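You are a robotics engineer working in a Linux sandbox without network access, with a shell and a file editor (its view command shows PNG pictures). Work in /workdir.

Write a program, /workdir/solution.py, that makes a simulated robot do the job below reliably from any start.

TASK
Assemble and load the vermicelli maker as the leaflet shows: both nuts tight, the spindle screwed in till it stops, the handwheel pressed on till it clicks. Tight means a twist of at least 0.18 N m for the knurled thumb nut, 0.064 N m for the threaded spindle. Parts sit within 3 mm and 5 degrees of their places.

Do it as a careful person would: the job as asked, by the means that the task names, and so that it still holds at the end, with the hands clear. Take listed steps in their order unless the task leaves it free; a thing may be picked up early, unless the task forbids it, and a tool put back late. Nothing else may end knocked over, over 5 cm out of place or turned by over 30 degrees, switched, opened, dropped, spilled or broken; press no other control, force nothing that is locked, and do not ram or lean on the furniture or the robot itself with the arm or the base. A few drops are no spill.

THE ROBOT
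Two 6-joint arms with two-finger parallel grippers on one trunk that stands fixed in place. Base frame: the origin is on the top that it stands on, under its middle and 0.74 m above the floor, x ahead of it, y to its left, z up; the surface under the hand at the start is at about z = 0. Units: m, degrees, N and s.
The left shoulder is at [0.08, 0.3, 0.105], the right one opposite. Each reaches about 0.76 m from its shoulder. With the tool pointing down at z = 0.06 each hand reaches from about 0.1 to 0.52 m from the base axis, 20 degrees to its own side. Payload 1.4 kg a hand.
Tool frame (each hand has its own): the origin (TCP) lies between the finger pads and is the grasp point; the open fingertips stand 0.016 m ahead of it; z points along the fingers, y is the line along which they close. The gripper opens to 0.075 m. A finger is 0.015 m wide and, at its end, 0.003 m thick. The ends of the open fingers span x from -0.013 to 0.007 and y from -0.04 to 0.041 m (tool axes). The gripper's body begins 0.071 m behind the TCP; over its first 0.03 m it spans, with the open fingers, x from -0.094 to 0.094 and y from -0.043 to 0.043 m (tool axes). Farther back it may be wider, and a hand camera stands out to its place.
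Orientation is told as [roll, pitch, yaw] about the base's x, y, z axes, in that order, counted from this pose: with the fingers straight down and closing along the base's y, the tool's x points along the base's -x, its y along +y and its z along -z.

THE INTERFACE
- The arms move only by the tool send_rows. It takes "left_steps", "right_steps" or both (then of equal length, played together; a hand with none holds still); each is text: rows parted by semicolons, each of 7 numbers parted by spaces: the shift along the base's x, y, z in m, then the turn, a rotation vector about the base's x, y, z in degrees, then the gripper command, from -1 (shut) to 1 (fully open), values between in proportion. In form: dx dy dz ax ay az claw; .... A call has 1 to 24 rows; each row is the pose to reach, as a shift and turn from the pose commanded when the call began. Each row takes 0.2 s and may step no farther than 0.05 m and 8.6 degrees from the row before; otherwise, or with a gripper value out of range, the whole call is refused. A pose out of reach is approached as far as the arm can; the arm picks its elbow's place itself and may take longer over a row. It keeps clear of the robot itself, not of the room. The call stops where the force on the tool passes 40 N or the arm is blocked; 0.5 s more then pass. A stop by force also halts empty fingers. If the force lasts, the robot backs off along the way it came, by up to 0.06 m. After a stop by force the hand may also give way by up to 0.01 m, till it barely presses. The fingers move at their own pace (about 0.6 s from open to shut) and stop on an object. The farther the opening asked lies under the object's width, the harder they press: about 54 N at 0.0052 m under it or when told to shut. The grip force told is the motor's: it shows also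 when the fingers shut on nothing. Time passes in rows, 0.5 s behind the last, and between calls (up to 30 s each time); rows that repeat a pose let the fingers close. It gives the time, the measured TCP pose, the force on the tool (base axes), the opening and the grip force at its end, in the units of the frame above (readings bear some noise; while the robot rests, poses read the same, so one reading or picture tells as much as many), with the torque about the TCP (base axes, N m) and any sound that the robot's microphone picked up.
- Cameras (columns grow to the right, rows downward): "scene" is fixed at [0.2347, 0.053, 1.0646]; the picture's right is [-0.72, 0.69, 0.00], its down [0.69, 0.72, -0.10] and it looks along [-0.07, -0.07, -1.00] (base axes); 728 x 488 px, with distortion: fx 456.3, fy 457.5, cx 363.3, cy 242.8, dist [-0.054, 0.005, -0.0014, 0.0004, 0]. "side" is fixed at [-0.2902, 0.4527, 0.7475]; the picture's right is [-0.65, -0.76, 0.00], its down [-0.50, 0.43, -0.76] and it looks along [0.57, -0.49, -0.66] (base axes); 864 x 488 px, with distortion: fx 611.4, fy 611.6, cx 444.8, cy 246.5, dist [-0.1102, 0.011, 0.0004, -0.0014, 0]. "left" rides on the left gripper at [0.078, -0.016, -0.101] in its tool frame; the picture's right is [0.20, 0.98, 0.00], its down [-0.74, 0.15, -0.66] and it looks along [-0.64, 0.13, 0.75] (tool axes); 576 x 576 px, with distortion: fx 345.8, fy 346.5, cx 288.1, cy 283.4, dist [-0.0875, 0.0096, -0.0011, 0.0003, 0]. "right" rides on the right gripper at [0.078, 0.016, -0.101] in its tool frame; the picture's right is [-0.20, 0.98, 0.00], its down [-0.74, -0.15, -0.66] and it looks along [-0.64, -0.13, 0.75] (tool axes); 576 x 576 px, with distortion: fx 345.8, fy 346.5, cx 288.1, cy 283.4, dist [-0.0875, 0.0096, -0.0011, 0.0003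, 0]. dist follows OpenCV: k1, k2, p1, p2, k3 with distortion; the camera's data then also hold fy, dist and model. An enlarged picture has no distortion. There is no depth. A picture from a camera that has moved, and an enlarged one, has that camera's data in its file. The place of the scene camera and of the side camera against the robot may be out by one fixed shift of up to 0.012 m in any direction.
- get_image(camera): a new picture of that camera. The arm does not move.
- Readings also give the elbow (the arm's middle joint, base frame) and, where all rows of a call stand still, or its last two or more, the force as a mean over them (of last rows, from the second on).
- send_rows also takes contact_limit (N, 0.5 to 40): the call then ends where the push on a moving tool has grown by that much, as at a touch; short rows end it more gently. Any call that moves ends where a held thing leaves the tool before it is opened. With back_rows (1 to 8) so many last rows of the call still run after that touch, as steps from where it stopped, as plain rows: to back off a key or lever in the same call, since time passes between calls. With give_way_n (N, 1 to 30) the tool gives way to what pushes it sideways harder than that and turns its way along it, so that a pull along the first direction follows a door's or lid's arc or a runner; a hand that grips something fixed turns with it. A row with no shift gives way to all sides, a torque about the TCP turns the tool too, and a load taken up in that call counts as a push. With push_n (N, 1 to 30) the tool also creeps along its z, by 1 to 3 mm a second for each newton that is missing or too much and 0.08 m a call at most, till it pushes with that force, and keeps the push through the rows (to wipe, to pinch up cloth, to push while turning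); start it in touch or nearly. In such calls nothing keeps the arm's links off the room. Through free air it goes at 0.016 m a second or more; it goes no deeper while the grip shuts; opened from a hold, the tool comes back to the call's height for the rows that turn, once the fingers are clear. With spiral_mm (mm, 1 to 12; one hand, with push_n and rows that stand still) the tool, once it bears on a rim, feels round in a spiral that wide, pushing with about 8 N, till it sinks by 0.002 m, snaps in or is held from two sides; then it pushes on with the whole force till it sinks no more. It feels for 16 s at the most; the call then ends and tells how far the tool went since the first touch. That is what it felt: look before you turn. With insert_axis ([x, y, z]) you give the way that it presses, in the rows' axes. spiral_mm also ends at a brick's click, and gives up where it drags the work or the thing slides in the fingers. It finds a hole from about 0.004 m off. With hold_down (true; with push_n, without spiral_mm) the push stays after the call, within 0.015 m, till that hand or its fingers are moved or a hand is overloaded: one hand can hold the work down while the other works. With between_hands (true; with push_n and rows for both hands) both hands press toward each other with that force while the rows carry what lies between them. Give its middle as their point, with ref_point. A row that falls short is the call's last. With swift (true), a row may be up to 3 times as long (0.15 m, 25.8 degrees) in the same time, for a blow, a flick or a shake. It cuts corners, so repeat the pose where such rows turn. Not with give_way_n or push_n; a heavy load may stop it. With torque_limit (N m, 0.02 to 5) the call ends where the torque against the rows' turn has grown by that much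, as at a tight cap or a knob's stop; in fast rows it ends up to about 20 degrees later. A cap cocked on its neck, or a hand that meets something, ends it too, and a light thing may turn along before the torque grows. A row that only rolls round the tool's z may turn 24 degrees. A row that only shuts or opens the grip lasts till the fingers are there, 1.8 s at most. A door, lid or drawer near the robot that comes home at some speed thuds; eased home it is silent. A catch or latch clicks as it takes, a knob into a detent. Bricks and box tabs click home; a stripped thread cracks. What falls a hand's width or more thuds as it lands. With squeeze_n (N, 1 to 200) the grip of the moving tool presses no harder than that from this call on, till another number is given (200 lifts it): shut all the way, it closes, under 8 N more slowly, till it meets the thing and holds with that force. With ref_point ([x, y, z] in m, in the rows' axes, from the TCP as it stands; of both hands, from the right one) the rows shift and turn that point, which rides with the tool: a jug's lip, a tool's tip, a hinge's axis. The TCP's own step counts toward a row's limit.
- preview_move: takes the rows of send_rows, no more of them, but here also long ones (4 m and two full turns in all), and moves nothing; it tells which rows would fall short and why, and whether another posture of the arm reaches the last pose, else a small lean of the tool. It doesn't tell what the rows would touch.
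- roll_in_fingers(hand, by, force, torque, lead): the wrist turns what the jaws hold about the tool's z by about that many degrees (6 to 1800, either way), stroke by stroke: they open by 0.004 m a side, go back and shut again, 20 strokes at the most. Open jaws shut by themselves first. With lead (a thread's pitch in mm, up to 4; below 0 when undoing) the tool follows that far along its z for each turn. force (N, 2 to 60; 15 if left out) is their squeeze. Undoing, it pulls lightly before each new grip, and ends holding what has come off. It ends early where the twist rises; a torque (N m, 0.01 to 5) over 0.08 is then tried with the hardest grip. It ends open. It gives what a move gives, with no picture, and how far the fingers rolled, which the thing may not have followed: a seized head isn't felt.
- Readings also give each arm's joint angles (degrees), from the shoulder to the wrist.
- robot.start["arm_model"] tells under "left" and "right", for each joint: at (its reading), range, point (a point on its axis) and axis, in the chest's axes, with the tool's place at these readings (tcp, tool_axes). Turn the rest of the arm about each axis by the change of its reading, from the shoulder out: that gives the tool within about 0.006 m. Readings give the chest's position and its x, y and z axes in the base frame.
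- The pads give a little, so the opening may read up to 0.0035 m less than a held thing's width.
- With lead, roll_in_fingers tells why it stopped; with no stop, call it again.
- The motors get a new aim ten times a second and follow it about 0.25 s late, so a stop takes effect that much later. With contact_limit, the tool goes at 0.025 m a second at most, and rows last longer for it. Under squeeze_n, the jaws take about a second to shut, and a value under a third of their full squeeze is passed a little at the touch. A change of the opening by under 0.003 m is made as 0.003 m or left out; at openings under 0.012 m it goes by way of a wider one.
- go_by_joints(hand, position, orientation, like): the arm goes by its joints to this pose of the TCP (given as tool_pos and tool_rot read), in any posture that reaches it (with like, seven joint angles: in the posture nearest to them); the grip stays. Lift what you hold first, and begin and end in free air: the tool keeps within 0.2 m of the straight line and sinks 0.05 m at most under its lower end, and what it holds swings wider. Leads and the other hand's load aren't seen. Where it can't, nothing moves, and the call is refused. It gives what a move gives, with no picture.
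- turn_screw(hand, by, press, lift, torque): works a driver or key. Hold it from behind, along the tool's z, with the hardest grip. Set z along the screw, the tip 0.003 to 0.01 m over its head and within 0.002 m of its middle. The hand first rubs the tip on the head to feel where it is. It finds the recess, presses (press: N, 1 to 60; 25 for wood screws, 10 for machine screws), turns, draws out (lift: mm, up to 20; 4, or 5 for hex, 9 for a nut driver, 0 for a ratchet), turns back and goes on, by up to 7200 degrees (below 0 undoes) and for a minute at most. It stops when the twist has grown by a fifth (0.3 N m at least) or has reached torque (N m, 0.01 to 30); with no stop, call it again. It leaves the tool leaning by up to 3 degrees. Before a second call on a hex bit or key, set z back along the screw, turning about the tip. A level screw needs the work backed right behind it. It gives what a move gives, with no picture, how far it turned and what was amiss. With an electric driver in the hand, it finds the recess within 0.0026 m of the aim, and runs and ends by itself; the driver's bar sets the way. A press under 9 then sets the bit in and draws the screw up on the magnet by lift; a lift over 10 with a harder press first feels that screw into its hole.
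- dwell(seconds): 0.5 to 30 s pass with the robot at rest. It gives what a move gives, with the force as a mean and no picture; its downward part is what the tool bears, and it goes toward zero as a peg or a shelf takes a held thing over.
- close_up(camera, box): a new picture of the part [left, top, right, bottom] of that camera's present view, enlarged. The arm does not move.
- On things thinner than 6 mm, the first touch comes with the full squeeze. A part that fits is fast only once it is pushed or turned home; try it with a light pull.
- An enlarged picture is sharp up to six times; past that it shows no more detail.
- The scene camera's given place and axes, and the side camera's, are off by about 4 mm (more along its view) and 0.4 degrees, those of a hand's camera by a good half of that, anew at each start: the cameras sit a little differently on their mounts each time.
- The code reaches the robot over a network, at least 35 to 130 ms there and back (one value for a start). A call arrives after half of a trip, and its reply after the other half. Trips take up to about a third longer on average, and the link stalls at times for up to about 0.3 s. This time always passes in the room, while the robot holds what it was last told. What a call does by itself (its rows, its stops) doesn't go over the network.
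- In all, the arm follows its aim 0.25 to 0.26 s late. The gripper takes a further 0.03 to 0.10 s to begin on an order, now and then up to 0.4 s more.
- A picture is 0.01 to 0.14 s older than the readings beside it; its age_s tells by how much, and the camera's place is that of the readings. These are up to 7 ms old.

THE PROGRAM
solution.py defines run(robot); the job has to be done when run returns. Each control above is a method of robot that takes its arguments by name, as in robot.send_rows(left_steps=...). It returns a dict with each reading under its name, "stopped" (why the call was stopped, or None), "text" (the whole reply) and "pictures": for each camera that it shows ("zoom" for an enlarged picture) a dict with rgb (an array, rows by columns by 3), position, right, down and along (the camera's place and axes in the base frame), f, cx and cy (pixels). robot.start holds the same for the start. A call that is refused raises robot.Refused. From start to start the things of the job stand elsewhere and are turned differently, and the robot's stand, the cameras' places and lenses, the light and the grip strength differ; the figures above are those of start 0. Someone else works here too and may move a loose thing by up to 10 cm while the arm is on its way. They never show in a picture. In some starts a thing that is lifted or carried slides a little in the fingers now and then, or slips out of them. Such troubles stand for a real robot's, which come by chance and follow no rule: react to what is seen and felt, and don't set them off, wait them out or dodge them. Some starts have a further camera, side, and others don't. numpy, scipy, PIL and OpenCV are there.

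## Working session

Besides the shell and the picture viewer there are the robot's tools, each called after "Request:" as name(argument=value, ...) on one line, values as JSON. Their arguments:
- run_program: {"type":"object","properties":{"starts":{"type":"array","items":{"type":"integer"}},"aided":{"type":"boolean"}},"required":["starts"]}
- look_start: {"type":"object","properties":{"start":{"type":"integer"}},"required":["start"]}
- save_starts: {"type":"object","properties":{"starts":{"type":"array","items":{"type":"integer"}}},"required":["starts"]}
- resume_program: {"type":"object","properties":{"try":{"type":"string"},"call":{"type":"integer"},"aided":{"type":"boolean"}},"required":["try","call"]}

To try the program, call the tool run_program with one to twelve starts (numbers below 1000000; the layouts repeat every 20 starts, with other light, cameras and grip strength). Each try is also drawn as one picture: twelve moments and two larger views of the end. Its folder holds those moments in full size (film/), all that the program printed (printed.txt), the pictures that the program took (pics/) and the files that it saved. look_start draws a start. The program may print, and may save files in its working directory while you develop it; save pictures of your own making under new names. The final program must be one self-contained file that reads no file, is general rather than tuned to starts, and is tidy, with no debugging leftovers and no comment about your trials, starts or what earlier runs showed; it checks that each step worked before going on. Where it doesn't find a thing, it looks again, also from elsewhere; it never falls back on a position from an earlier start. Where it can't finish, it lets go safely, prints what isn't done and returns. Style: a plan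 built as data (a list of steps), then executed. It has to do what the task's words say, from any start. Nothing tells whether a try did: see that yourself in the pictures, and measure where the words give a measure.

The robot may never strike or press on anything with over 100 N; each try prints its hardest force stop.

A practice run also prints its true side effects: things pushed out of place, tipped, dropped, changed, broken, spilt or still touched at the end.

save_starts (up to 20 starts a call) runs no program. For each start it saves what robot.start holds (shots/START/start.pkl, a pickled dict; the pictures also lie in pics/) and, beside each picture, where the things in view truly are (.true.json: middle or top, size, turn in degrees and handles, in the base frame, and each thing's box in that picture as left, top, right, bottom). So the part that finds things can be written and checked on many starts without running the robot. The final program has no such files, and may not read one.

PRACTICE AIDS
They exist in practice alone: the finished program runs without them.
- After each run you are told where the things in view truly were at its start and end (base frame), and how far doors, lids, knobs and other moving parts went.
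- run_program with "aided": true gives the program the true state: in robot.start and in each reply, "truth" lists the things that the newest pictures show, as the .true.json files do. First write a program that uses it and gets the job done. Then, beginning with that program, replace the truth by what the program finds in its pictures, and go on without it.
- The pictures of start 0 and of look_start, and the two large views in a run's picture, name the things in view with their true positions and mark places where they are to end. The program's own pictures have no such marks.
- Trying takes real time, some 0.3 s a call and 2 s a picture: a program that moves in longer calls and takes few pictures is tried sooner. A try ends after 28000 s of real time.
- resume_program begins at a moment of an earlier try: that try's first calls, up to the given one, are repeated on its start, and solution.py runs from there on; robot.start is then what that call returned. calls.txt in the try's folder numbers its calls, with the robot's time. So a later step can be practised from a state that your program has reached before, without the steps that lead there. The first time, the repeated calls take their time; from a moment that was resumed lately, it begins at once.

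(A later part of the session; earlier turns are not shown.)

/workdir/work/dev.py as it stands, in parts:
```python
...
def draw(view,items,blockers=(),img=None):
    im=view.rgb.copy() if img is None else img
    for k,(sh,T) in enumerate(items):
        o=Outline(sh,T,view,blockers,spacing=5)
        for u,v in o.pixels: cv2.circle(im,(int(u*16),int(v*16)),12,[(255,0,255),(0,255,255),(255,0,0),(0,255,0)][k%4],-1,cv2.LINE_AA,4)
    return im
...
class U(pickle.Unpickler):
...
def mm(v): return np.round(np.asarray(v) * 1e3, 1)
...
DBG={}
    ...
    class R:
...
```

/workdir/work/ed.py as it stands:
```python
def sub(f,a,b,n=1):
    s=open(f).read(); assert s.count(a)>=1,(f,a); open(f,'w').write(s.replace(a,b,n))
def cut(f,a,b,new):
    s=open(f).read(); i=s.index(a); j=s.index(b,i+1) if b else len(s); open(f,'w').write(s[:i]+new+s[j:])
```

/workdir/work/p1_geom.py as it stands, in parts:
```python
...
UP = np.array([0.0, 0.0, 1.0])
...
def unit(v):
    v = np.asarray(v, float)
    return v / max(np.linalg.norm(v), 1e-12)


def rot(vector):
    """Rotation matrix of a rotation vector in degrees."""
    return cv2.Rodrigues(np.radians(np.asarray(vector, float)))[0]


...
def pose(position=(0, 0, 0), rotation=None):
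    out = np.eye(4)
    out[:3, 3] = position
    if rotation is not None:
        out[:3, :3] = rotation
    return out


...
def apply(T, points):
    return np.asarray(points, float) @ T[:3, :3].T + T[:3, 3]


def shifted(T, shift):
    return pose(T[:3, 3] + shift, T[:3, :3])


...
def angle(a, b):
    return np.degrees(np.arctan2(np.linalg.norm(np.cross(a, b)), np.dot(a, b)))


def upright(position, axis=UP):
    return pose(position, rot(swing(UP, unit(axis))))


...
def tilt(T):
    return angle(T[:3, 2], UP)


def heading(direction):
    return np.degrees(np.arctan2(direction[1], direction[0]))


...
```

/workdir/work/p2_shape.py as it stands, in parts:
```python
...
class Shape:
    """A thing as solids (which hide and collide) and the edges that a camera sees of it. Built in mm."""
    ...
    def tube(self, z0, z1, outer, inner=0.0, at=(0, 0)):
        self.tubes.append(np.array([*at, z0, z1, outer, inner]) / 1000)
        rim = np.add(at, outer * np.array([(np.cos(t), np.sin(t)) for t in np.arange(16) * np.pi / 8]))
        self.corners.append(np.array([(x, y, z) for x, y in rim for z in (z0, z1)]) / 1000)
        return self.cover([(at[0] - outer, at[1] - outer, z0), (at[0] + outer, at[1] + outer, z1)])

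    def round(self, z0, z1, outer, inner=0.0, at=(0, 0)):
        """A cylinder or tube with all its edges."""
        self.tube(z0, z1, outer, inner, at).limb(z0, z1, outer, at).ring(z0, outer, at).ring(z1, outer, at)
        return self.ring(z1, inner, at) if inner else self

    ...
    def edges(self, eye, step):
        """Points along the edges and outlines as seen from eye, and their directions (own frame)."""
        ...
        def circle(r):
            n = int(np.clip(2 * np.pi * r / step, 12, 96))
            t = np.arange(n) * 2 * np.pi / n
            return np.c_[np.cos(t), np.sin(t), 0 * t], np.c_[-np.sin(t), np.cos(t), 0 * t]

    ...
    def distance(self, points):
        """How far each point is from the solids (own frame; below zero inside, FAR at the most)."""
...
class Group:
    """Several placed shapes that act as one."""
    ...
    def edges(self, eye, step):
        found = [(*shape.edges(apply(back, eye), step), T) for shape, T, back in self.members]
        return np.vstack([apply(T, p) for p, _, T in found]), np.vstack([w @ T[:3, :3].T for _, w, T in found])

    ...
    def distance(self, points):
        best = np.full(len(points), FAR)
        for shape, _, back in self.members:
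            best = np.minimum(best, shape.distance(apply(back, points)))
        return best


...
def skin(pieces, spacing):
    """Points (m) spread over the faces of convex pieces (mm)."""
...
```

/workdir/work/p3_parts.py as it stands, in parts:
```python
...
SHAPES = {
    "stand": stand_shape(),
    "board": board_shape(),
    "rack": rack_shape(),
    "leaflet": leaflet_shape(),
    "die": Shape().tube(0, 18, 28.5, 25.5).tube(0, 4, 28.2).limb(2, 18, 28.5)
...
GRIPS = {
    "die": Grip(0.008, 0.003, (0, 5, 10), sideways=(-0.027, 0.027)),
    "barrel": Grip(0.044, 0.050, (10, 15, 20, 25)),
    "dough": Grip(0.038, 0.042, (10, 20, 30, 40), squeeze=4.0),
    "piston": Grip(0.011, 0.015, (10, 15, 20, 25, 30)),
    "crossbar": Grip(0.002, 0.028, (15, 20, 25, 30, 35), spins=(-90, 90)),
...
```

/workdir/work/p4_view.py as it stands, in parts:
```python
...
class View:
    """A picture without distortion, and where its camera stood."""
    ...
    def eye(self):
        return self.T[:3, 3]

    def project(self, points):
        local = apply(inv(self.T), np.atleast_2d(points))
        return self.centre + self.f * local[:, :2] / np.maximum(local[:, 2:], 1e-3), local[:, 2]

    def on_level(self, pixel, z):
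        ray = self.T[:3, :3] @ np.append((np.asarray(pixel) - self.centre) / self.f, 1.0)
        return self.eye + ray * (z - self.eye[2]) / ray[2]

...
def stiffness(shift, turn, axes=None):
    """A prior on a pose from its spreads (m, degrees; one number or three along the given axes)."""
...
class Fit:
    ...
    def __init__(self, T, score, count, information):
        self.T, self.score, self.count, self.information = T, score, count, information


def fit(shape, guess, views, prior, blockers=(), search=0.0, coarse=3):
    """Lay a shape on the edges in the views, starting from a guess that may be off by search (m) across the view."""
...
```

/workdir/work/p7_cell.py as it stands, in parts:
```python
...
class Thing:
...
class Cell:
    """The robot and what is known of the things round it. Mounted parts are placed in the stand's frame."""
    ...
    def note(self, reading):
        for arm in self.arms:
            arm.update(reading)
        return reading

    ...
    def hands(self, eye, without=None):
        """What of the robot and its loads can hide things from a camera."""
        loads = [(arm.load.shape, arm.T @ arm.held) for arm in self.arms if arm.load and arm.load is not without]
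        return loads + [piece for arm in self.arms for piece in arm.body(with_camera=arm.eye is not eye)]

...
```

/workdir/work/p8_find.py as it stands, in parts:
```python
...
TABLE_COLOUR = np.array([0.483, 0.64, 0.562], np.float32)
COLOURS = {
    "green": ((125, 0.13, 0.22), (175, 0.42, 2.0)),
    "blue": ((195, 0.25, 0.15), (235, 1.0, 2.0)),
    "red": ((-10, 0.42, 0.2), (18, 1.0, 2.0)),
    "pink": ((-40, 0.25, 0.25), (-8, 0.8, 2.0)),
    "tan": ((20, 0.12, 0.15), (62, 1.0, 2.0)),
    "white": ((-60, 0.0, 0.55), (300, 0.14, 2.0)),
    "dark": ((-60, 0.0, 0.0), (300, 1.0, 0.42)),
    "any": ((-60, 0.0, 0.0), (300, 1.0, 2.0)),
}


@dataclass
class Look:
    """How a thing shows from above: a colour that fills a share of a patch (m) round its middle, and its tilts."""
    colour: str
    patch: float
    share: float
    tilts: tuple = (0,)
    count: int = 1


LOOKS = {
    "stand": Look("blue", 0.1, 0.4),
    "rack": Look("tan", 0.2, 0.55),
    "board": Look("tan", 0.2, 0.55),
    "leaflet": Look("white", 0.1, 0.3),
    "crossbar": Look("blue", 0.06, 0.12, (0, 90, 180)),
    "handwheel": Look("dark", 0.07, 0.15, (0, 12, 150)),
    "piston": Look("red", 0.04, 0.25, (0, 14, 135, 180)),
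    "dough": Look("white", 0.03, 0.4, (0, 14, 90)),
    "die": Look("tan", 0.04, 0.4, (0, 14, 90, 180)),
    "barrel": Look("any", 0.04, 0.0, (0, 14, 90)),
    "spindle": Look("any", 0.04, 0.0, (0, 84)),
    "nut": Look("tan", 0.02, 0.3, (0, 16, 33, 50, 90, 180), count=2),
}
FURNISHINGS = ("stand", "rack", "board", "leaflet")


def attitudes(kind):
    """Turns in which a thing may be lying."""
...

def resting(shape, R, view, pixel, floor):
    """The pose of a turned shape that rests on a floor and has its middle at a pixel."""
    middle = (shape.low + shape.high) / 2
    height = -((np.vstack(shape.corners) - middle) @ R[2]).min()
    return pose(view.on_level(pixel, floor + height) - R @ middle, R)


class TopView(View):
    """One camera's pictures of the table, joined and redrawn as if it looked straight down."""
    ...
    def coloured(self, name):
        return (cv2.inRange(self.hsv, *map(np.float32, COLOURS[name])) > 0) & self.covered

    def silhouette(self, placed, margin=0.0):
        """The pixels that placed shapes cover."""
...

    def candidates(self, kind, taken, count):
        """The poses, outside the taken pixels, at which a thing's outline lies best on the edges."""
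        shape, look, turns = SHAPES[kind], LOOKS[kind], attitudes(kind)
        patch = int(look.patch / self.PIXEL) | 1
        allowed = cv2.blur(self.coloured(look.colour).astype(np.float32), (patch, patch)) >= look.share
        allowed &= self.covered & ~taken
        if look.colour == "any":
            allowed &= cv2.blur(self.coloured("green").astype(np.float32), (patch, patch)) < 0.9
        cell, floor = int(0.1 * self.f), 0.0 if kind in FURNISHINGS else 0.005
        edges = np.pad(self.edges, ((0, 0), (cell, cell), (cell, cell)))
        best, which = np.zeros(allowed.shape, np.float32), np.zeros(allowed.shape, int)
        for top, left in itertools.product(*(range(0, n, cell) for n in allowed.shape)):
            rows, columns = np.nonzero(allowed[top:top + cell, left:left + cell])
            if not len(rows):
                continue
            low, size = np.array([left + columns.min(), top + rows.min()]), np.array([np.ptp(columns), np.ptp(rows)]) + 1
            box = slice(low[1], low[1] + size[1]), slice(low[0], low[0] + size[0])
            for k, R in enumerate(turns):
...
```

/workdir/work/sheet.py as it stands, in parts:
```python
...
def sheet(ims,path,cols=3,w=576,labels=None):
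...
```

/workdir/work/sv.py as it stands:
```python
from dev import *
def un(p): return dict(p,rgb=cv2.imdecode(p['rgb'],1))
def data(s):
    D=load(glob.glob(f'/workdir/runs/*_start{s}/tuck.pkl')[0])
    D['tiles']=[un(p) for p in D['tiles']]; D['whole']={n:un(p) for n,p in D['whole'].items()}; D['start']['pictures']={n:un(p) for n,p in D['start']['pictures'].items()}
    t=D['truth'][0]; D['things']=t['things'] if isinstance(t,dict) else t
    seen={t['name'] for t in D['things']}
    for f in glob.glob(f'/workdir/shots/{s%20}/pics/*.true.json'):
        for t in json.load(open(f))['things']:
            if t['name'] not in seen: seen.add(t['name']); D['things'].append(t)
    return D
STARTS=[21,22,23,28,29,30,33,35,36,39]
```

```bash
cd /workdir/work && cat >> p8_find.py <<'E'

    def table_end(self):
        """The y of the table's left end, if the view shows it."""
        table = cv2.morphologyEx(self.coloured("green").astype(np.uint8), cv2.MORPH_OPEN, np.ones((9, 9))) > 0
        ends = [(np.argmax(row), v) for v, row in enumerate(table) if row.any()]
        ends = [u for u, v in ends if u > 12 and self.covered[v, u - 12] and not self.coloured_at(u - 6, v, "pink")]
        if len(ends) > 80 and np.percentile(ends, 10) > np.percentile(ends, 40) - 12:
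            return self.on_level((np.percentile(ends, 25), 0), 0.0)[1]
        return None

    def coloured_at(self, u, v, name):
        return np.all((COLOURS[name][0] <= self.hsv[v, u]) & (self.hsv[v, u] <= COLOURS[name][1]))

    def heaps(self, taken):
        """Cloths and the like on the table, outside the taken pixels, as mounds."""
        table = np.zeros(taken.shape, np.uint8)
        green = cv2.morphologyEx(self.coloured("green").astype(np.uint8), cv2.MORPH_OPEN, np.ones((15, 15)))
        if green.any():
            cv2.fillConvexPoly(table, cv2.convexHull(cv2.findNonZero(green)), 1)
        cloth = cv2.morphologyEx((self.coloured("pink") | self.coloured("tan")).astype(np.uint8), cv2.MORPH_CLOSE, np.ones((11, 11)))
        depth, shape = cv2.distanceTransform(cloth & table & ~taken, cv2.DIST_L2, 5), Shape()
        while depth.max() * self.PIXEL > 0.016:
            v, u = np.unravel_index(np.argmax(depth), depth.shape)
            radius, at = 1000 * self.PIXEL * depth[v, u], 1000 * self.on_level((u, v), 0.01)[:2]
            shape.tube(0, 0.5 * radius, radius, at=at).tube(0, 1.1 * radius, 0.6 * radius, at=at)
            cv2.circle(depth, (int(u), int(v)), int(1.1 * depth[v, u]), 0, -1)
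        return shape


def identify(kind, guess, view, blockers, supports):
    """The attitude and pose, near a guess, in which a part fits a picture best."""
    shape, prior = SHAPES[kind], stiffness((0.01, 0.01, 0.004), 8)
    middle = apply(guess, (shape.low + shape.high) / 2)
    pixel, floor = view.project(middle)[0][0], 0.008 * (supports.distance(np.array([[*middle[:2], 0.004]]))[0] < 0)
    if kind == "crossbar":
        turns = [guess[:3, :3] @ rot([0, roll, 0]) @ rot([dip, 0, 0]) for roll in range(0, 360, 90) for dip in (-7, 0, 7)]
    else:
        turns = [R for R in attitudes(kind) if kind != "spindle" or angle(R[:, 2], guess[:3, 2]) < 20]
    guesses = [guess] + [resting(shape, R, view, pixel, floor) for R in turns]
    found = [fit(shape, T, [view], prior, blockers, search=0.007) for T in guesses]
    if DBG.get('verbose'): print('     id', [(round(tilt(f.T)), round(f.score, 2), round(f.evidence)) for f in sorted(found, key=lambda f: -f.evidence)[:5]]) #dbg
    return max(found, key=lambda f: f.evidence * (1.08 if tilt(f.T) < 4 else 1.0))


def grounded(shape, T, eye, supports):
    """A pose moved along the line of sight until the shape rests on its supports."""
    ray, points = unit(T[:3, 3] - eye), shape.edges(UP, 0.003)[0]
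    T = shifted(T, -0.015 * ray)
    for _ in range(6):
        T = shifted(T, ray * np.clip(supports.distance(apply(T, points)).min(), -0.01, 0.02))
    return T
E
python3 - <<'E'
from ed import *
sub('/workdir/work/p4_view.py',"""        self.T, self.score, self.count, self.information = T, score, count, information
""","""        self.T, self.score, self.count, self.information = T, score, count, information
        self.evidence = count * (score - 0.35)
""")
sub('/workdir/work/p8_find.py','"spindle": Look("any", 0.04, 0.0, (0, 84))','"spindle": Look("any", 0.04, 0.0, (84,))')
E
cat > t_det.py <<'E'
from sv import *
import time
NAME={'rack':'spindle board','board':'barrel board','spindle':'threaded spindle','barrel':'press barrel'}
def zoom(tiles,c,r):
    v=max(tiles,key=lambda v:np.min(np.r_[v.project(c)[0][0],v.size-v.project(c)[0][0]])); return v
ims=[]
for s in map(int,sys.argv[1:]) if sys.argv[1:] else STARTS:
    D=data(s); t0=time.time(); tiles=[View(p) for p in D['tiles']]; v=TopView([View(D['whole']['scene'])]+tiles)
    cell=Cell(type('R',(),{'start':D['start']})()); cell.note(D['reading'])
    taken=v.silhouette(cell.hands(cell.scene)+[(cell.fixed['mast'].shape,np.eye(4))],.01); placed=[]; sup=[(cell.fixed['table'].shape,np.eye(4))]; out=[]; boards=np.zeros_like(taken)
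    for kind in LOOKS:
        tr=[t for t in D['things'] if t['name'].endswith(NAME.get(kind,kind))]
        if kind in FURNISHINGS:
            g=v.candidates(kind,taken|boards,1)[0]; F=fit(SHAPES[kind],g,[v],stiffness((.01,.01,.008),(.1,.1,3)),cell.hands(cell.scene)); 
            if kind=='stand': off=F.T[:3,3]-tr[0]['centre']; off[2]=0
            if kind in('rack','board'): sup.append((SHAPES[kind],pose([*F.T[:2,3],0],F.T[:3,:3]))); boards|=v.silhouette([(SHAPES[kind],F.T)],.01)
            else: taken|=v.silhouette([(SHAPES[kind],F.T)])
            if kind=='rack': rack=sup[-1][1]
            out.append(f'{kind} {F.score:.2f} z{mm(F.T[2,3])}'); placed.append((SHAPES[kind],F.T)); continue
        c=v.candidates(kind,taken,1+LOOKS[kind].count); 
        if kind=='spindle': c=[rack@pose([-.005,-.075,.008])]+c[:1]
        Fs=[identify(kind,g,zoom(tiles,g[:3,3],0),placed,Group(sup)) for g in c]; txt=kind
        for k,F in enumerate(Fs):
            if kind!='spindle': F.T=grounded(SHAPES[kind],F.T,v.eye,Group(sup))
            m=Thing(kind,SHAPES[kind],F.T).middle-off; t=min(tr,key=lambda t:np.linalg.norm(m-t['centre'])); e=m-t['centre']
            if np.linalg.norm(e)<.02: txt+=f" {F.score:.2f} e{np.rint(mm(e)).astype(int).tolist()} t{tilt(F.T):.0f}/{t['tilt']}"; placed.append((SHAPES[kind],F.T)); taken|=v.silhouette([placed[-1]])
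            else: txt+=f' (F{F.score:.2f})'
        out.append(txt)
    h=v.heaps(taken|boards); print(s,round(time.time()-t0),'s end',v.table_end() and round(v.table_end()-placed[0][1][1,3],3),' | '.join(out))
    im=draw(v,placed)
    for x,y,z0,z1,r,_ in h.tubes[::2]: cv2.circle(im,tuple(int(a) for a in v.project([x,y,.01])[0][0]),int(r/v.PIXEL),(0,0,255),1)
    ims.append(im)
sheet(ims,'a.png',2,1000)
E
python3 t_det.py; grep -h -A12 "scene" ../runs/010_start6/log.txt | head -14
```

```text
21 45 s end 0.6 stand 0.81 z-2.4 | rack 0.75 z-1.0 | board 0.89 z-0.8 | leaflet 0.72 z4.0 | crossbar 0.87 e[0, -1, 5] t5/0 (F0.58) | handwheel 0.92 e[0, -1, -4] t2/0 (F0.46) | piston 0.91 e[0, 0, 0] t1/0 0.55 e[-14, -7, 2] t137/0 | dough 0.69 e[0, 0, 0] t90/90 (F0.52) | die (F0.64) 0.58 e[-1, 1, 2] t17/12 | barrel 0.82 e[0, 0, 0] t1/0 (F0.68) | spindle 0.93 e[2, -3, 0] t3/0 (F0.54) | nut 0.95 e[-1, -1, 0] t1/0 (F0.55) (F0.57)
22 50 s end 0.601 stand 0.77 z-6.8 | rack 0.77 z-7.3 | board 0.92 z-5.0 | leaflet 0.36 z0.3 | crossbar 0.94 e[2, 4, 1] t2/0 (F0.64) | handwheel 0.88 e[2, 1, -4] t2/0 (F0.46) | piston 0.92 e[2, 2, 0] t1/0 0.61 e[14, 9, 2] t140/0 | dough 0.70 e[2, 2, 1] t91/89 (F0.66) | die 0.89 e[2, 2, 1] t1/0 (F0.83) | barrel 0.80 e[2, 2, 0] t14/14 (F0.83) | spindle 0.87 e[2, 4, 0] t1/0 (F0.61) | nut 0.90 e[5, 9, 8] t13/10 0.89 e[2, 3, 0] t1/0 (F0.62)
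23 48 s end 0.602 stand 0.81 z-4.0 | rack 0.71 z-4.6 | board 0.81 z-2.4 | leaflet 0.97 z-3.7 | crossbar 0.94 e[0, 2, 0] t1/0 (F0.60) | handwheel 0.90 e[1, 0, -5] t0/0 (F0.36) | piston 0.92 e[-2, 3, 1] t14/15 0.93 e[-2, 3, 0] t13/15 | dough 0.79 e[-2, 3, 0] t1/0 (F0.43) | die 0.88 e[-2, 1, 0] t1/0 (F0.54) | barrel 0.85 e[-6, 5, 2] t11/12 (F0.60) | spindle 0.83 e[0, 2, 0] t1/0 (F0.69) | nut 0.92 e[0, 2, 0] t1/0 0.91 e[0, 2, 0] t2/0 (F0.54)
28 50 s end 0.601 stand 0.82 z0.8 | rack 0.80 z0.6 | board 0.83 z-1.2 | leaflet 0.97 z-2.2 | crossbar 0.89 e[0, -1, 1] t3/6 (F0.50) | handwheel 0.90 e[0, -2, -4] t2/0 (F0.41) | piston 0.95 e[0, 0, 0] t1/0 0.70 e[-4, 0, 2] t140/0 | dough 0.76 e[0, 2, 0] t0/0 (F0.61) | die 0.61 e[0, 2, 1] t16/13 (F0.74) | barrel 0.80 e[0, 1, 0] t16/16 (F0.78) | spindle 0.82 e[2, 0, 0] t4/0 (F0.58) | nut 0.93 e[0, 0, 0] t2/0 0.92 e[-1, -1, 0] t3/0 (F0.70)
29 43 s end 0.601 stand 0.86 z-1.0 | rack 0.79 z-2.2 | board 0.86 z-3.2 | leaflet 0.94 z-7.8 | crossbar 0.92 e[0, -1, 1] t3/0 (F0.56) | handwheel 0.92 e[0, -1, -4] t2/0 (F0.43) | piston 0.93 e[0, 0, 0] t17/19 0.59 e[-13, 0, 5] t138/19 | dough 0.82 e[-1, 1, 0] t91/90 (F0.56) | die 0.81 e[0, 0, 8] t17/0 (F0.76) | barrel 0.72 e[0, 1, 0] t13/13 (F0.75) | spindle 0.83 e[0, -1, 0] t1/0 (F0.42) | nut 0.93 e[-1, -1, 0] t2/0 0.93 e[0, -2, 2] t15/0 (F0.61)
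30 40 s end None stand 0.82 z1.7 | rack 0.79 z5.6 | board 0.94 z3.3 | leaflet 0.94 z1.4 | crossbar 0.90 e[1, -3, 0] t5/6 (F0.51) | handwheel 0.89 e[0, -5, -4] t1/0 (F0.39) | piston 0.93 e[1, 1, 0] t2/0 | dough 0.70 e[-1, 1, 1] t4/0 (F0.54) | die 0.96 e[1, 0, 5] t10/0 (F0.59) | barrel 0.92 e[-6, 0, 4] t9/0 (F0.62) | spindle 0.81 e[1, -3, 0] t0/0 (F0.63) | nut 0.83 e[0, -4, 3] t30/0 0.82 e[2, -1, 0] t48/47 (F0.56)
33 52 s end 0.605 stand 0.79 z8.4 | rack 0.77 z9.0 | board 0.87 z6.3 | leaflet 0.98 z9.1 | crossbar 0.93 e[5, -4, 1] t2/0 (F0.44) | handwheel 0.89 e[5, -4, -4] t1/0 (F0.43) | piston 0.89 e[3, 2, 0] t2/0 0.58 e[1, -12, 2] t136/0 | dough 0.77 e[0, 4, 0] t0/0 (F0.61) | die 0.87 e[1, 2, 6] t13/0 (F0.76) | barrel 0.86 e[2, 2, 0] t1/0 (F0.75) | spindle 0.81 e[4, -5, 1] t1/0 (F0.38) | nut 0.85 e[4, -6, 3] t31/0 0.84 e[5, -7, 4] t32/0 (F0.60)
35 48 s end 0.597 stand 0.84 z-4.2 | rack 0.77 z-6.3 | board 0.92 z-6.9 | leaflet 0.96 z-8.3 | crossbar 0.83 e[-2, 2, 2] t4/6 (F0.60) | handwheel 0.89 e[0, -1, -5] t0/0 (F0.44) | piston 0.91 e[-3, 0, 0] t0/0 0.51 e[-12, 0, 0] t3/0 | dough 0.69 e[-4, 1, 1] t91/90 (F0.56) | die 0.91 e[-1, 0, 4] t9/0 (F0.61) | barrel 0.80 e[-3, 0, 0] t1/0 (F0.78) | spindle 0.75 e[1, 1, 0] t1/0 (F0.58) | nut 0.85 e[-1, 0, 0] t2/0 0.85 e[-1, 0, 0] t32/28 (F0.60)
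36 52 s end 0.607 stand 0.82 z7.8 | rack 0.82 z4.7 | board 0.85 z5.7 | leaflet 0.98 z6.3 | crossbar 0.92 e[2, -4, 0] t0/0 (F0.47) | handwheel 0.87 e[4, -4, -4] t1/0 (F0.35) | piston 0.91 e[5, 2, 0] t2/0 0.47 e[-17, 0, 2] t140/0 | dough 0.78 e[5, 4, 0] t0/0 (F0.44) | die (F0.73) 0.71 e[4, 5, -1] t12/12 | barrel 0.82 e[4, 3, 0] t0/0 (F0.72) | spindle 0.79 e[1, -4, 0] t0/0 (F0.70) | nut 0.92 e[1, -4, 0] t3/0 0.86 e[3, -2, 1] t33/33 (F0.60)
39 49 s end 0.595 stand 0.80 z-3.0 | rack 0.83 z-3.4 | board 0.77 z-6.4 | leaflet 0.99 z-5.9 | crossbar 0.90 e[-6, 0, 8] t1/0 (F0.50) | handwheel 0.91 e[0, -1, -5] t0/0 (F0.52) | piston 0.94 e[-1, -2, 0] t1/0 | dough 0.79 e[0, -1, 0] t0/0 (F0.41) | die (F0.56) 0.71 e[0, -1, 0] t1/0 | barrel 0.84 e[-1, -1, 0] t0/0 (F0.72) | spindle 0.81 e[-2, -1, 0] t1/0 (F0.59) | nut 0.95 e[0, 0, 2] t16/0 0.93 e[-2, -1, 0] t2/0 (F0.44)
[6] scene 0.83 [-6.8  4.1 10.3 -0.2  0.6 -0. ]
[9] die 0.95 201 [0.2 0.5 0.1] tilt 0 0
[10] barrel 0.82 242 [0.1 0.7 0. ] tilt 0 0
[11] dough 0.68 181 [-0.8  2.6 -9.4] tilt 0 0
[12] piston 0.87 146 [0.5 0.3 0.8] tilt 1 0
[13] crossbar 0.86 327 [-0.1 -2.5 -6.8] tilt 2 0
[14] 0 nut 0.88 76 [0.3 0.6 1.1] tilt 2 0
[15] 1 nut 0.91 73 [-0.5  0.3  0.1] tilt 9 9
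[16] handwheel 0.83 233 [-0.4 -1.5 -5.4] tilt 1 0
[28] left [ 0.2  0.3 -1.  -0.1  0.7  0.9  0.   0.   0.1  0.3  0.1 -0.   0.   0.  -0.  -0.   0.1 -0.  -0.1 -0.4 -0.1 -0.  -0.1  0.  -2.1  1.4 -0.3  0.3 -0.5 -0. ]
[43] right [ 0.1  0.7 -2.1 -1.  -0.   0.7 -0.   0.1  0.3 -0.1  0.   0.   0.   0.  -0.  -0.   0.   0.   0.5  0.2 -0.7  0.2  0.   0.  -6.8 -1.8 -0.4 -0.  -0.7  0. ]
[44] STEP die
[44]   hold left 0 -0.027 16.1 9.3
```

```bash
cd /workdir/work && python3 - <<'E'
from ed import *
f='p8_find.py'
cut(f,'COLOURS = {','def resting','''COLOURS = {
    "green": ((125, 0.13, 0.22), (175, 0.42, 2.0)),
    "blue": ((195, 0.25, 0.15), (235, 1.0, 2.0)),
    "red": ((-10, 0.42, 0.2), (18, 1.0, 2.0)),
    "pink": ((-40, 0.25, 0.25), (-8, 0.8, 2.0)),
    "tan": ((20, 0.12, 0.15), (62, 1.0, 2.0)),
    "white": ((-60, 0.0, 0.55), (300, 0.14, 2.0)),
    "dark": ((-60, 0.0, 0.0), (300, 1.0, 0.42)),
}


@dataclass
class Look:
    """How a thing shows from above: a colour that fills a share of a patch (m) round its middle.

    tipped are its tilts where it lies over a board's edge, fallen those in which it may lie otherwise than upright.
    """
    colour: str
    patch: float
    share: float
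    tipped: tuple = ()
    fallen: tuple = ()
    yaws: range = None


LOOKS = {
    "stand": Look("blue", 0.1, 0.4, yaws=range(0, 180, 4)),
    "board": Look("tan", 0.2, 0.55, yaws=range(0, 180, 3)),
    "leaflet": Look("not green", 0.1, 0.8, yaws=range(-30, 31, 2)),
    "crossbar": Look("blue", 0.06, 0.12, (), (90, 180, 270), yaws=range(0, 180, 4)),
    "handwheel": Look("dark", 0.07, 0.15, (10,), (150,)),
    "piston": Look("red", 0.04, 0.25, (15,), (135, 180)),
    "dough": Look("white", 0.03, 0.4, (14,), (90,)),
    "spindle": Look("not green", 0.03, 0.2, (), (84,)),
    "barrel": Look("not green", 0.04, 0.1, (14,), (90,)),
    "die": Look("tan", 0.04, 0.4, (13,), (90, 180)),
    "nut": Look("tan", 0.02, 0.3, (14, 32, 50), (90, 180)),
}


def attitudes(kind, tilts):
    """The turns of a thing that is tilted by these angles, in all directions."""
    turns = []
    for by in tilts:
        count = int(np.pi * SHAPES[kind].high[2] * np.sin(np.radians(by)) / 0.008 + 5) if by % 180 else 1
        turns += [rot([0, 0, yaw]) @ rot([0, by, 0]) for yaw in LOOKS[kind].yaws or np.arange(count) * 360 / count]
    return turns


''')
sub(f,'''        return (cv2.inRange(self.hsv, *map(np.float32, COLOURS[name])) > 0) & self.covered
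''','''        inside = cv2.inRange(self.hsv, *map(np.float32, COLOURS[name.split()[-1]])) > 0
        return (inside != name.startswith("not")) & self.covered

    def share(self, mask, patch):
        return cv2.blur(mask.astype(np.float32), (int(patch / self.PIXEL) | 1,) * 2)
''')
cut(f,'    def candidates','        edges = np.pad','''    def candidates(self, kind, tilts, taken, count):
        """The poses, outside the taken pixels, at which a thing's outline lies best on the edges."""
        shape, look, turns = SHAPES[kind], LOOKS[kind], attitudes(kind, tilts)
        allowed = (self.share(self.coloured(look.colour), look.patch) >= look.share) & self.covered & ~taken
        cell, floor = int(0.1 * self.f), 0.005 if kind in GRIPS else 0.0
''')
cut(f,'    def table_end','    def heaps','''    def table_end(self):
        """The y of the table's left end, if the view shows it."""
        table = cv2.morphologyEx(self.coloured("green").astype(np.uint8), cv2.MORPH_OPEN, np.ones((9, 9))) > 0
        beyond = self.covered & ~self.coloured("pink")
        ends = [u for v, u in enumerate(np.argmax(table, axis=1)) if u > 12 and beyond[v, u - 12]]
        if len(ends) > 80 and np.percentile(ends, 10) > np.percentile(ends, 40) - 12:
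            return self.on_level((np.percentile(ends, 25), 0), 0.0)[1]
        return None

''')
cut(f,'    def heaps',None,'''    def cloth(self, taken):
        """The pixels of cloths on the table: pink or yellow patches, outside the taken pixels, that are bigger than a part."""
        table = np.zeros(taken.shape, np.uint8)
        green = cv2.morphologyEx(self.coloured("green").astype(np.uint8), cv2.MORPH_OPEN, np.ones((15, 15)))
        if green.any():
            cv2.fillConvexPoly(table, cv2.convexHull(cv2.findNonZero(green)), 1)
        cloth = np.zeros_like(taken)
        for colour in ("pink", "tan"):
            mask = cv2.morphologyEx(self.coloured(colour).astype(np.uint8), cv2.MORPH_CLOSE, disc(2)) & table & ~taken
            _, labels, sizes, _ = cv2.connectedComponentsWithStats(cv2.morphologyEx(mask, cv2.MORPH_OPEN, disc(8)))
            cloth |= (sizes[labels, cv2.CC_STAT_AREA] * self.PIXEL ** 2 > 0.004) & (labels > 0)
        return cv2.morphologyEx(cloth.astype(np.uint8), cv2.MORPH_CLOSE, disc(14)) > 0

    def mounds(self, mask):
        """A shape that heaps up over the masked pixels."""
        depth, shape = cv2.distanceTransform(mask.astype(np.uint8), cv2.DIST_L2, 5), Shape()
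        while depth.max() * self.PIXEL > 0.016:
            v, u = np.unravel_index(np.argmax(depth), depth.shape)
            radius, at = 1000 * self.PIXEL * depth[v, u], 1000 * self.on_level((u, v), 0.01)[:2]
            shape.tube(0, 0.5 * radius, radius, at=at).tube(0, 1.1 * radius, 0.6 * radius, at=at)
            cv2.circle(depth, (int(u), int(v)), int(1.1 * depth[v, u]), 0, -1)
        return shape


def disc(radius):
    return cv2.getStructuringElement(cv2.MORPH_ELLIPSE, (2 * radius + 1,) * 2)


def identify(kind, guess, view, blockers, supports):
    """The attitude and pose, near a guess, in which a part fits a picture best."""
    shape, look = SHAPES[kind], LOOKS[kind]
    middle = apply(guess, (shape.low + shape.high) / 2)
    ways = np.array([rot([0, 0, yaw])[:, 0] for yaw in range(0, 360, 15)])
    raised = supports.distance([*middle[:2], 0.005] + shape.high[0] * ways) < 0
    pixel, floor = view.project(middle)[0][0], 0.008 * raised.mean()

    def best(turns):
        found = [fit(shape, resting(shape, R, view, pixel, floor), [view], stiffness((0.01, 0.01, 0.004), 6), blockers, 0.008)
                 for R in turns]
        return max(found, key=lambda f: f.score - 0.04 * (4 < tilt(f.T) < 70))

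    def like_guess(by):
        turns = attitudes(kind, [by])
        return sorted(turns, key=lambda R: angle(R[:, 2], guess[:3, 2]))[:8 if abs(tilt(guess) - by) > 20 else 3]

    if look.yaws:
        flat = rot([0, 0, heading(guess[:3, 1]) - 90])
        families = [[flat @ rot([dip, 0, 0]) @ rot([0, by, 0]) for dip in (-7, 0, 7)] for by in (0, *look.fallen)]
    else:
        downhill = unit(-(raised - raised.mean()) @ ways)
        families = [[np.eye(3)] + [rot(by * np.cross(UP, downhill)) for by in look.tipped if downhill.any()]]
        families += [like_guess(by) for by in look.fallen]
    found = [best(turns) for turns in families]
    if DBG.get('verbose'): print('     id', [(round(tilt(f.T)), round(f.score, 2), round(f.evidence)) for f in found]) #dbg
    return max(found, key=lambda f: f.evidence * (1.0 if f is found[0] else 0.8))


def grounded(shape, T, eye, supports):
    """A pose moved along the line of sight until the shape rests on its supports."""
    ray, points = unit(T[:3, 3] - eye), skin([1000 * piece for piece in shape.corners], 3)
    T = shifted(T, -0.015 * ray)
    for _ in range(6):
        T = shifted(T, ray * np.clip(supports.distance(apply(T, points)).min(), -0.01, 0.02))
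    return T
''')
E
cat > t_det.py <<'E'
from sv import *
import time
NAME={'rack':'spindle board','board':'barrel board','spindle':'threaded spindle','barrel':'press barrel'}
def zoom(tiles,c,r):
    v=max(tiles,key=lambda v:np.min(np.r_[v.project(c)[0][0],v.size-v.project(c)[0][0]])); return v
ims=[]
for s in map(int,sys.argv[1:]) if sys.argv[1:] else STARTS:
    D=data(s); t0=time.time(); tiles=[View(p) for p in D['tiles']]; v=TopView([View(D['whole']['scene'])]+tiles)
    cell=Cell(type('R',(),{'start':D['start']})()); cell.note(D['reading'])
    taken=v.silhouette(cell.hands(cell.scene)+[(cell.fixed['mast'].shape,np.eye(4))],.01); placed=[]; sup=[(cell.fixed['table'].shape,np.eye(4))]; out=[]; boards=np.zeros_like(taken)
    for kind in LOOKS:
        tr=[t for t in D['things'] if t['name'].endswith(NAME.get(kind,kind))]; look=LOOKS[kind]
        if kind not in GRIPS:
          for g in v.candidates(kind,[0],taken|boards,1+(kind=='board')):
            opts=[(kind,g)]+([('rack',g),('rack',g@pose(rotation=rot([0,0,180])))] if kind=='board' else [])
            k,F=max([(k,fit(SHAPES[k],T,[v],stiffness((.01,.01,.008),(.1,.1,3)),cell.hands(cell.scene))) for k,T in opts],key=lambda o:o[1].evidence)
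            if kind=='stand': off=F.T[:3,3]-tr[0]['centre']; off[2]=0
            if kind=='board': sup.append((SHAPES[k],pose([*F.T[:2,3],0],F.T[:3,:3]))); boards|=v.silhouette([(SHAPES[k],F.T)],.004)
            else: taken|=v.silhouette([(SHAPES[kind],F.T)])
            if k=='rack': rack=sup[-1][1]
            out.append(f'{k} {F.score:.2f}'); placed.append((SHAPES[k],F.T))
          if kind=='leaflet': cloth=v.cloth(taken|boards); h=v.mounds(cloth); taken|=cv2.erode(cloth.astype(np.uint8),disc(5))>0
          continue
        c=v.candidates(kind,(0,*look.tipped,*look.fallen),taken,2+(kind=='nut'))
        if kind=='spindle': c=[rack@pose([-.005,-.075,.008])]+c[:1]
        Fs=[identify(kind,g,zoom(tiles,g[:3,3],0),placed,Group(sup)) for g in c]; txt=kind
        for k,F in enumerate(Fs):
            if kind!='spindle': F.T=grounded(SHAPES[kind],F.T,v.eye,Group(sup))
            m=Thing(kind,SHAPES[kind],F.T).middle-off; t=min(tr,key=lambda t:np.linalg.norm(m-t['centre'])); e=m-t['centre']
            if np.linalg.norm(e)<.012: txt+=f" {F.score:.2f} z{mm(e)[2]:.0f} t{tilt(F.T):.0f}/{t['tilt']}"; placed.append((SHAPES[kind],F.T)); taken|=v.silhouette([placed[-1]])
            else: txt+=f' (F{F.score:.2f} t{tilt(F.T):.0f})'; placed.append((SHAPES[kind],F.T)) if F.score>.65 else 0
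        out.append(txt)
    print(s,round(time.time()-t0),'s',' | '.join(out))
    im=draw(v,placed)
    for x,y,z0,z1,r,_ in h.tubes[::2]: cv2.circle(im,tuple(int(a) for a in v.project([x,y,.01])[0][0]),int(r/v.PIXEL),(0,0,255),1)
    ims.append(im)
sheet(ims[:6],'a.png',2,1000);sheet(ims[6:] or ims,'b.png',2,1000)
E
python3 t_det.py
```

```text
21 24 s stand 0.81 | board 0.89 | rack 0.75 | leaflet 0.72 | crossbar 0.90 z0 t2/0 (F0.62 t2) | handwheel 0.92 z0 t2/0 (F0.46 t150) | piston 0.91 z-0 t1/0 (F0.53 t137) | dough 0.68 z0 t90/90 (F0.51 t2) | spindle 0.93 z-0 t2/0 0.93 z-0 t2/0 | barrel 0.80 z2 t4/0 (F0.57 t90) | die 0.56 z0 t14/12 (F0.77 t92) | nut 0.94 z0 t1/0 (F0.63 t91) (F0.59 t179)
22 32 s stand 0.77 | board 0.92 | rack 0.77 | leaflet 0.36 | crossbar 0.93 z1 t2/0 (F0.72 t92) | handwheel 0.87 z0 t2/0 (F0.30 t149) | piston 0.91 z-0 t1/0 (F0.60 t139) | dough 0.70 z1 t89/89 (F0.51 t90) | spindle 0.87 z-0 t1/0 (F0.67 t4) | barrel (F0.77 t7) 0.80 z2 t14/14 | die 0.99 z0 t0/0 (F0.86 t93) | nut 0.93 z7 t13/10 0.89 z0 t1/0 (F0.63 t91)
23 29 s stand 0.81 | rack 0.71 | board 0.81 | leaflet 0.97 | crossbar 0.94 z0 t0/0 (F0.57 t93) | handwheel 0.89 z0 t1/0 (F0.36 t151) | piston 0.94 z-0 t15/15 0.94 z-0 t14/15 | dough 0.79 z0 t1/0 (F0.45 t84) | spindle 0.83 z-0 t1/0 (F0.63 t1) | barrel 0.83 z0 t12/12 (F0.67 t9) | die 0.97 z0 t0/0 (F0.51 t93) | nut 0.92 z0 t1/0 0.91 z0 t1/0 (F0.50 t2)
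28 32 s stand 0.82 | rack 0.80 | board 0.83 | leaflet 0.97 | crossbar 0.88 z1 t4/6 (F0.56 t90) | handwheel 0.90 z0 t0/0 (F0.41 t153) | piston 0.94 z-0 t1/0 (F0.40 t137) | dough 0.76 z0 t0/0 (F0.62 t89) | spindle 0.80 z-0 t2/0 (F0.70 t4) | barrel 0.79 z-0 t16/16 (F0.78 t92) | die 0.61 z1 t15/13 (F0.71 t90) | nut 0.00 z-0 t180/0 0.91 z0 t2/0 (F0.51 t92)
29 28 s stand 0.86 | rack 0.79 | board 0.86 | leaflet 0.94 | crossbar 0.92 z1 t3/0 (F0.64 t92) | handwheel 0.92 z0 t2/0 (F0.40 t149) | piston 0.93 z-0 t17/19 (F0.59 t137) | dough 0.82 z0 t91/90 (F0.55 t5) | spindle 0.83 z-0 t1/0 (F0.72 t3) | barrel (F0.65 t6) 0.71 z0 t13/13 | die 0.87 z0 t1/0 (F0.74 t92) | nut 0.00 z6 t90/0 0.90 z0 t1/0 (F0.62 t91)
30 24 s stand 0.82 | board 0.94 | rack 0.79 | leaflet 0.94 | crossbar 0.88 z1 t2/6 (F0.46 t172) | handwheel 0.86 z0 t1/0 (F0.37 t146) | piston 0.93 z-0 t1/0 | dough 0.67 z0 t1/0 (F0.43 t91) | spindle 0.81 z0 t0/0 (F0.56 t85) | barrel (F0.68 t4) 0.94 z0 t1/0 | die 0.96 z1 t2/0 (F0.62 t95) | nut 0.88 z0 t2/0 0.82 z0 t49/47 (F0.51 t2)
33 29 s stand 0.79 | rack 0.77 | board 0.87 | leaflet 0.98 | crossbar 0.94 z2 t3/0 (F0.55 t180) | handwheel 0.73 z4 t152/0 (F0.48 t2) | piston 0.92 z-0 t1/0 (F0.36 t3) | dough 0.74 z0 t0/0 (F0.61 t90) | spindle 0.81 z1 t1/0 (F0.69 t4) | barrel (F0.70 t5) 0.90 z1 t3/0 | die 0.96 z1 t1/0 (F0.74 t93) | nut 0.93 z0 t2/0 0.93 z0 t2/0 (F0.57 t90)
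35 28 s stand 0.84 | board 0.92 | rack 0.77 | leaflet 0.96 | crossbar 0.83 z2 t3/6 (F0.59 t90) | handwheel 0.89 z0 t1/0 (F0.44 t152) | piston 0.90 z-0 t0/0 (F0.50 t2) | dough 0.69 z1 t91/90 (F0.56 t90) | spindle 0.75 z-0 t1/0 (F0.72 t4) | barrel (F0.70 t2) 0.81 z0 t1/0 | die 0.95 z0 t0/0 (F0.75 t90) | nut 0.85 z0 t1/0 0.83 z0 t31/28 (F0.55 t85)
36 29 s stand 0.82 | rack 0.82 | board 0.85 | leaflet 0.98 | crossbar 0.92 z0 t0/0 (F0.48 t179) | handwheel 0.84 z0 t1/0 (F0.38 t1) | piston 0.90 z0 t1/0 (F0.47 t140) | dough 0.73 z0 t2/0 (F0.40 t95) | spindle 0.81 z0 t1/0 0.80 z0 t0/0 | barrel 0.87 z1 t1/0 (F0.52 t4) | die 0.72 z-0 t12/12 (F0.68 t94) | nut 0.91 z0 t3/0 0.53 z-0 t2/33 (F0.50 t91)
39 27 s stand 0.80 | rack 0.83 | board 0.77 | leaflet 0.99 | crossbar 0.90 z8 t1/0 (F0.54 t91) | handwheel 0.90 z0 t0/0 (F0.45 t12) | piston 0.94 z-0 t1/0 | dough 0.78 z0 t1/0 (F0.40 t87) | spindle 0.81 z-0 t1/0 0.81 z-0 t1/0 | barrel 0.84 z0 t0/0 (F0.61 t5) | die 0.72 z0 t1/0 (F0.81 t89) | nut 0.91 z0 t1/0 0.92 z0 t1/0 (F0.44 t89)
```

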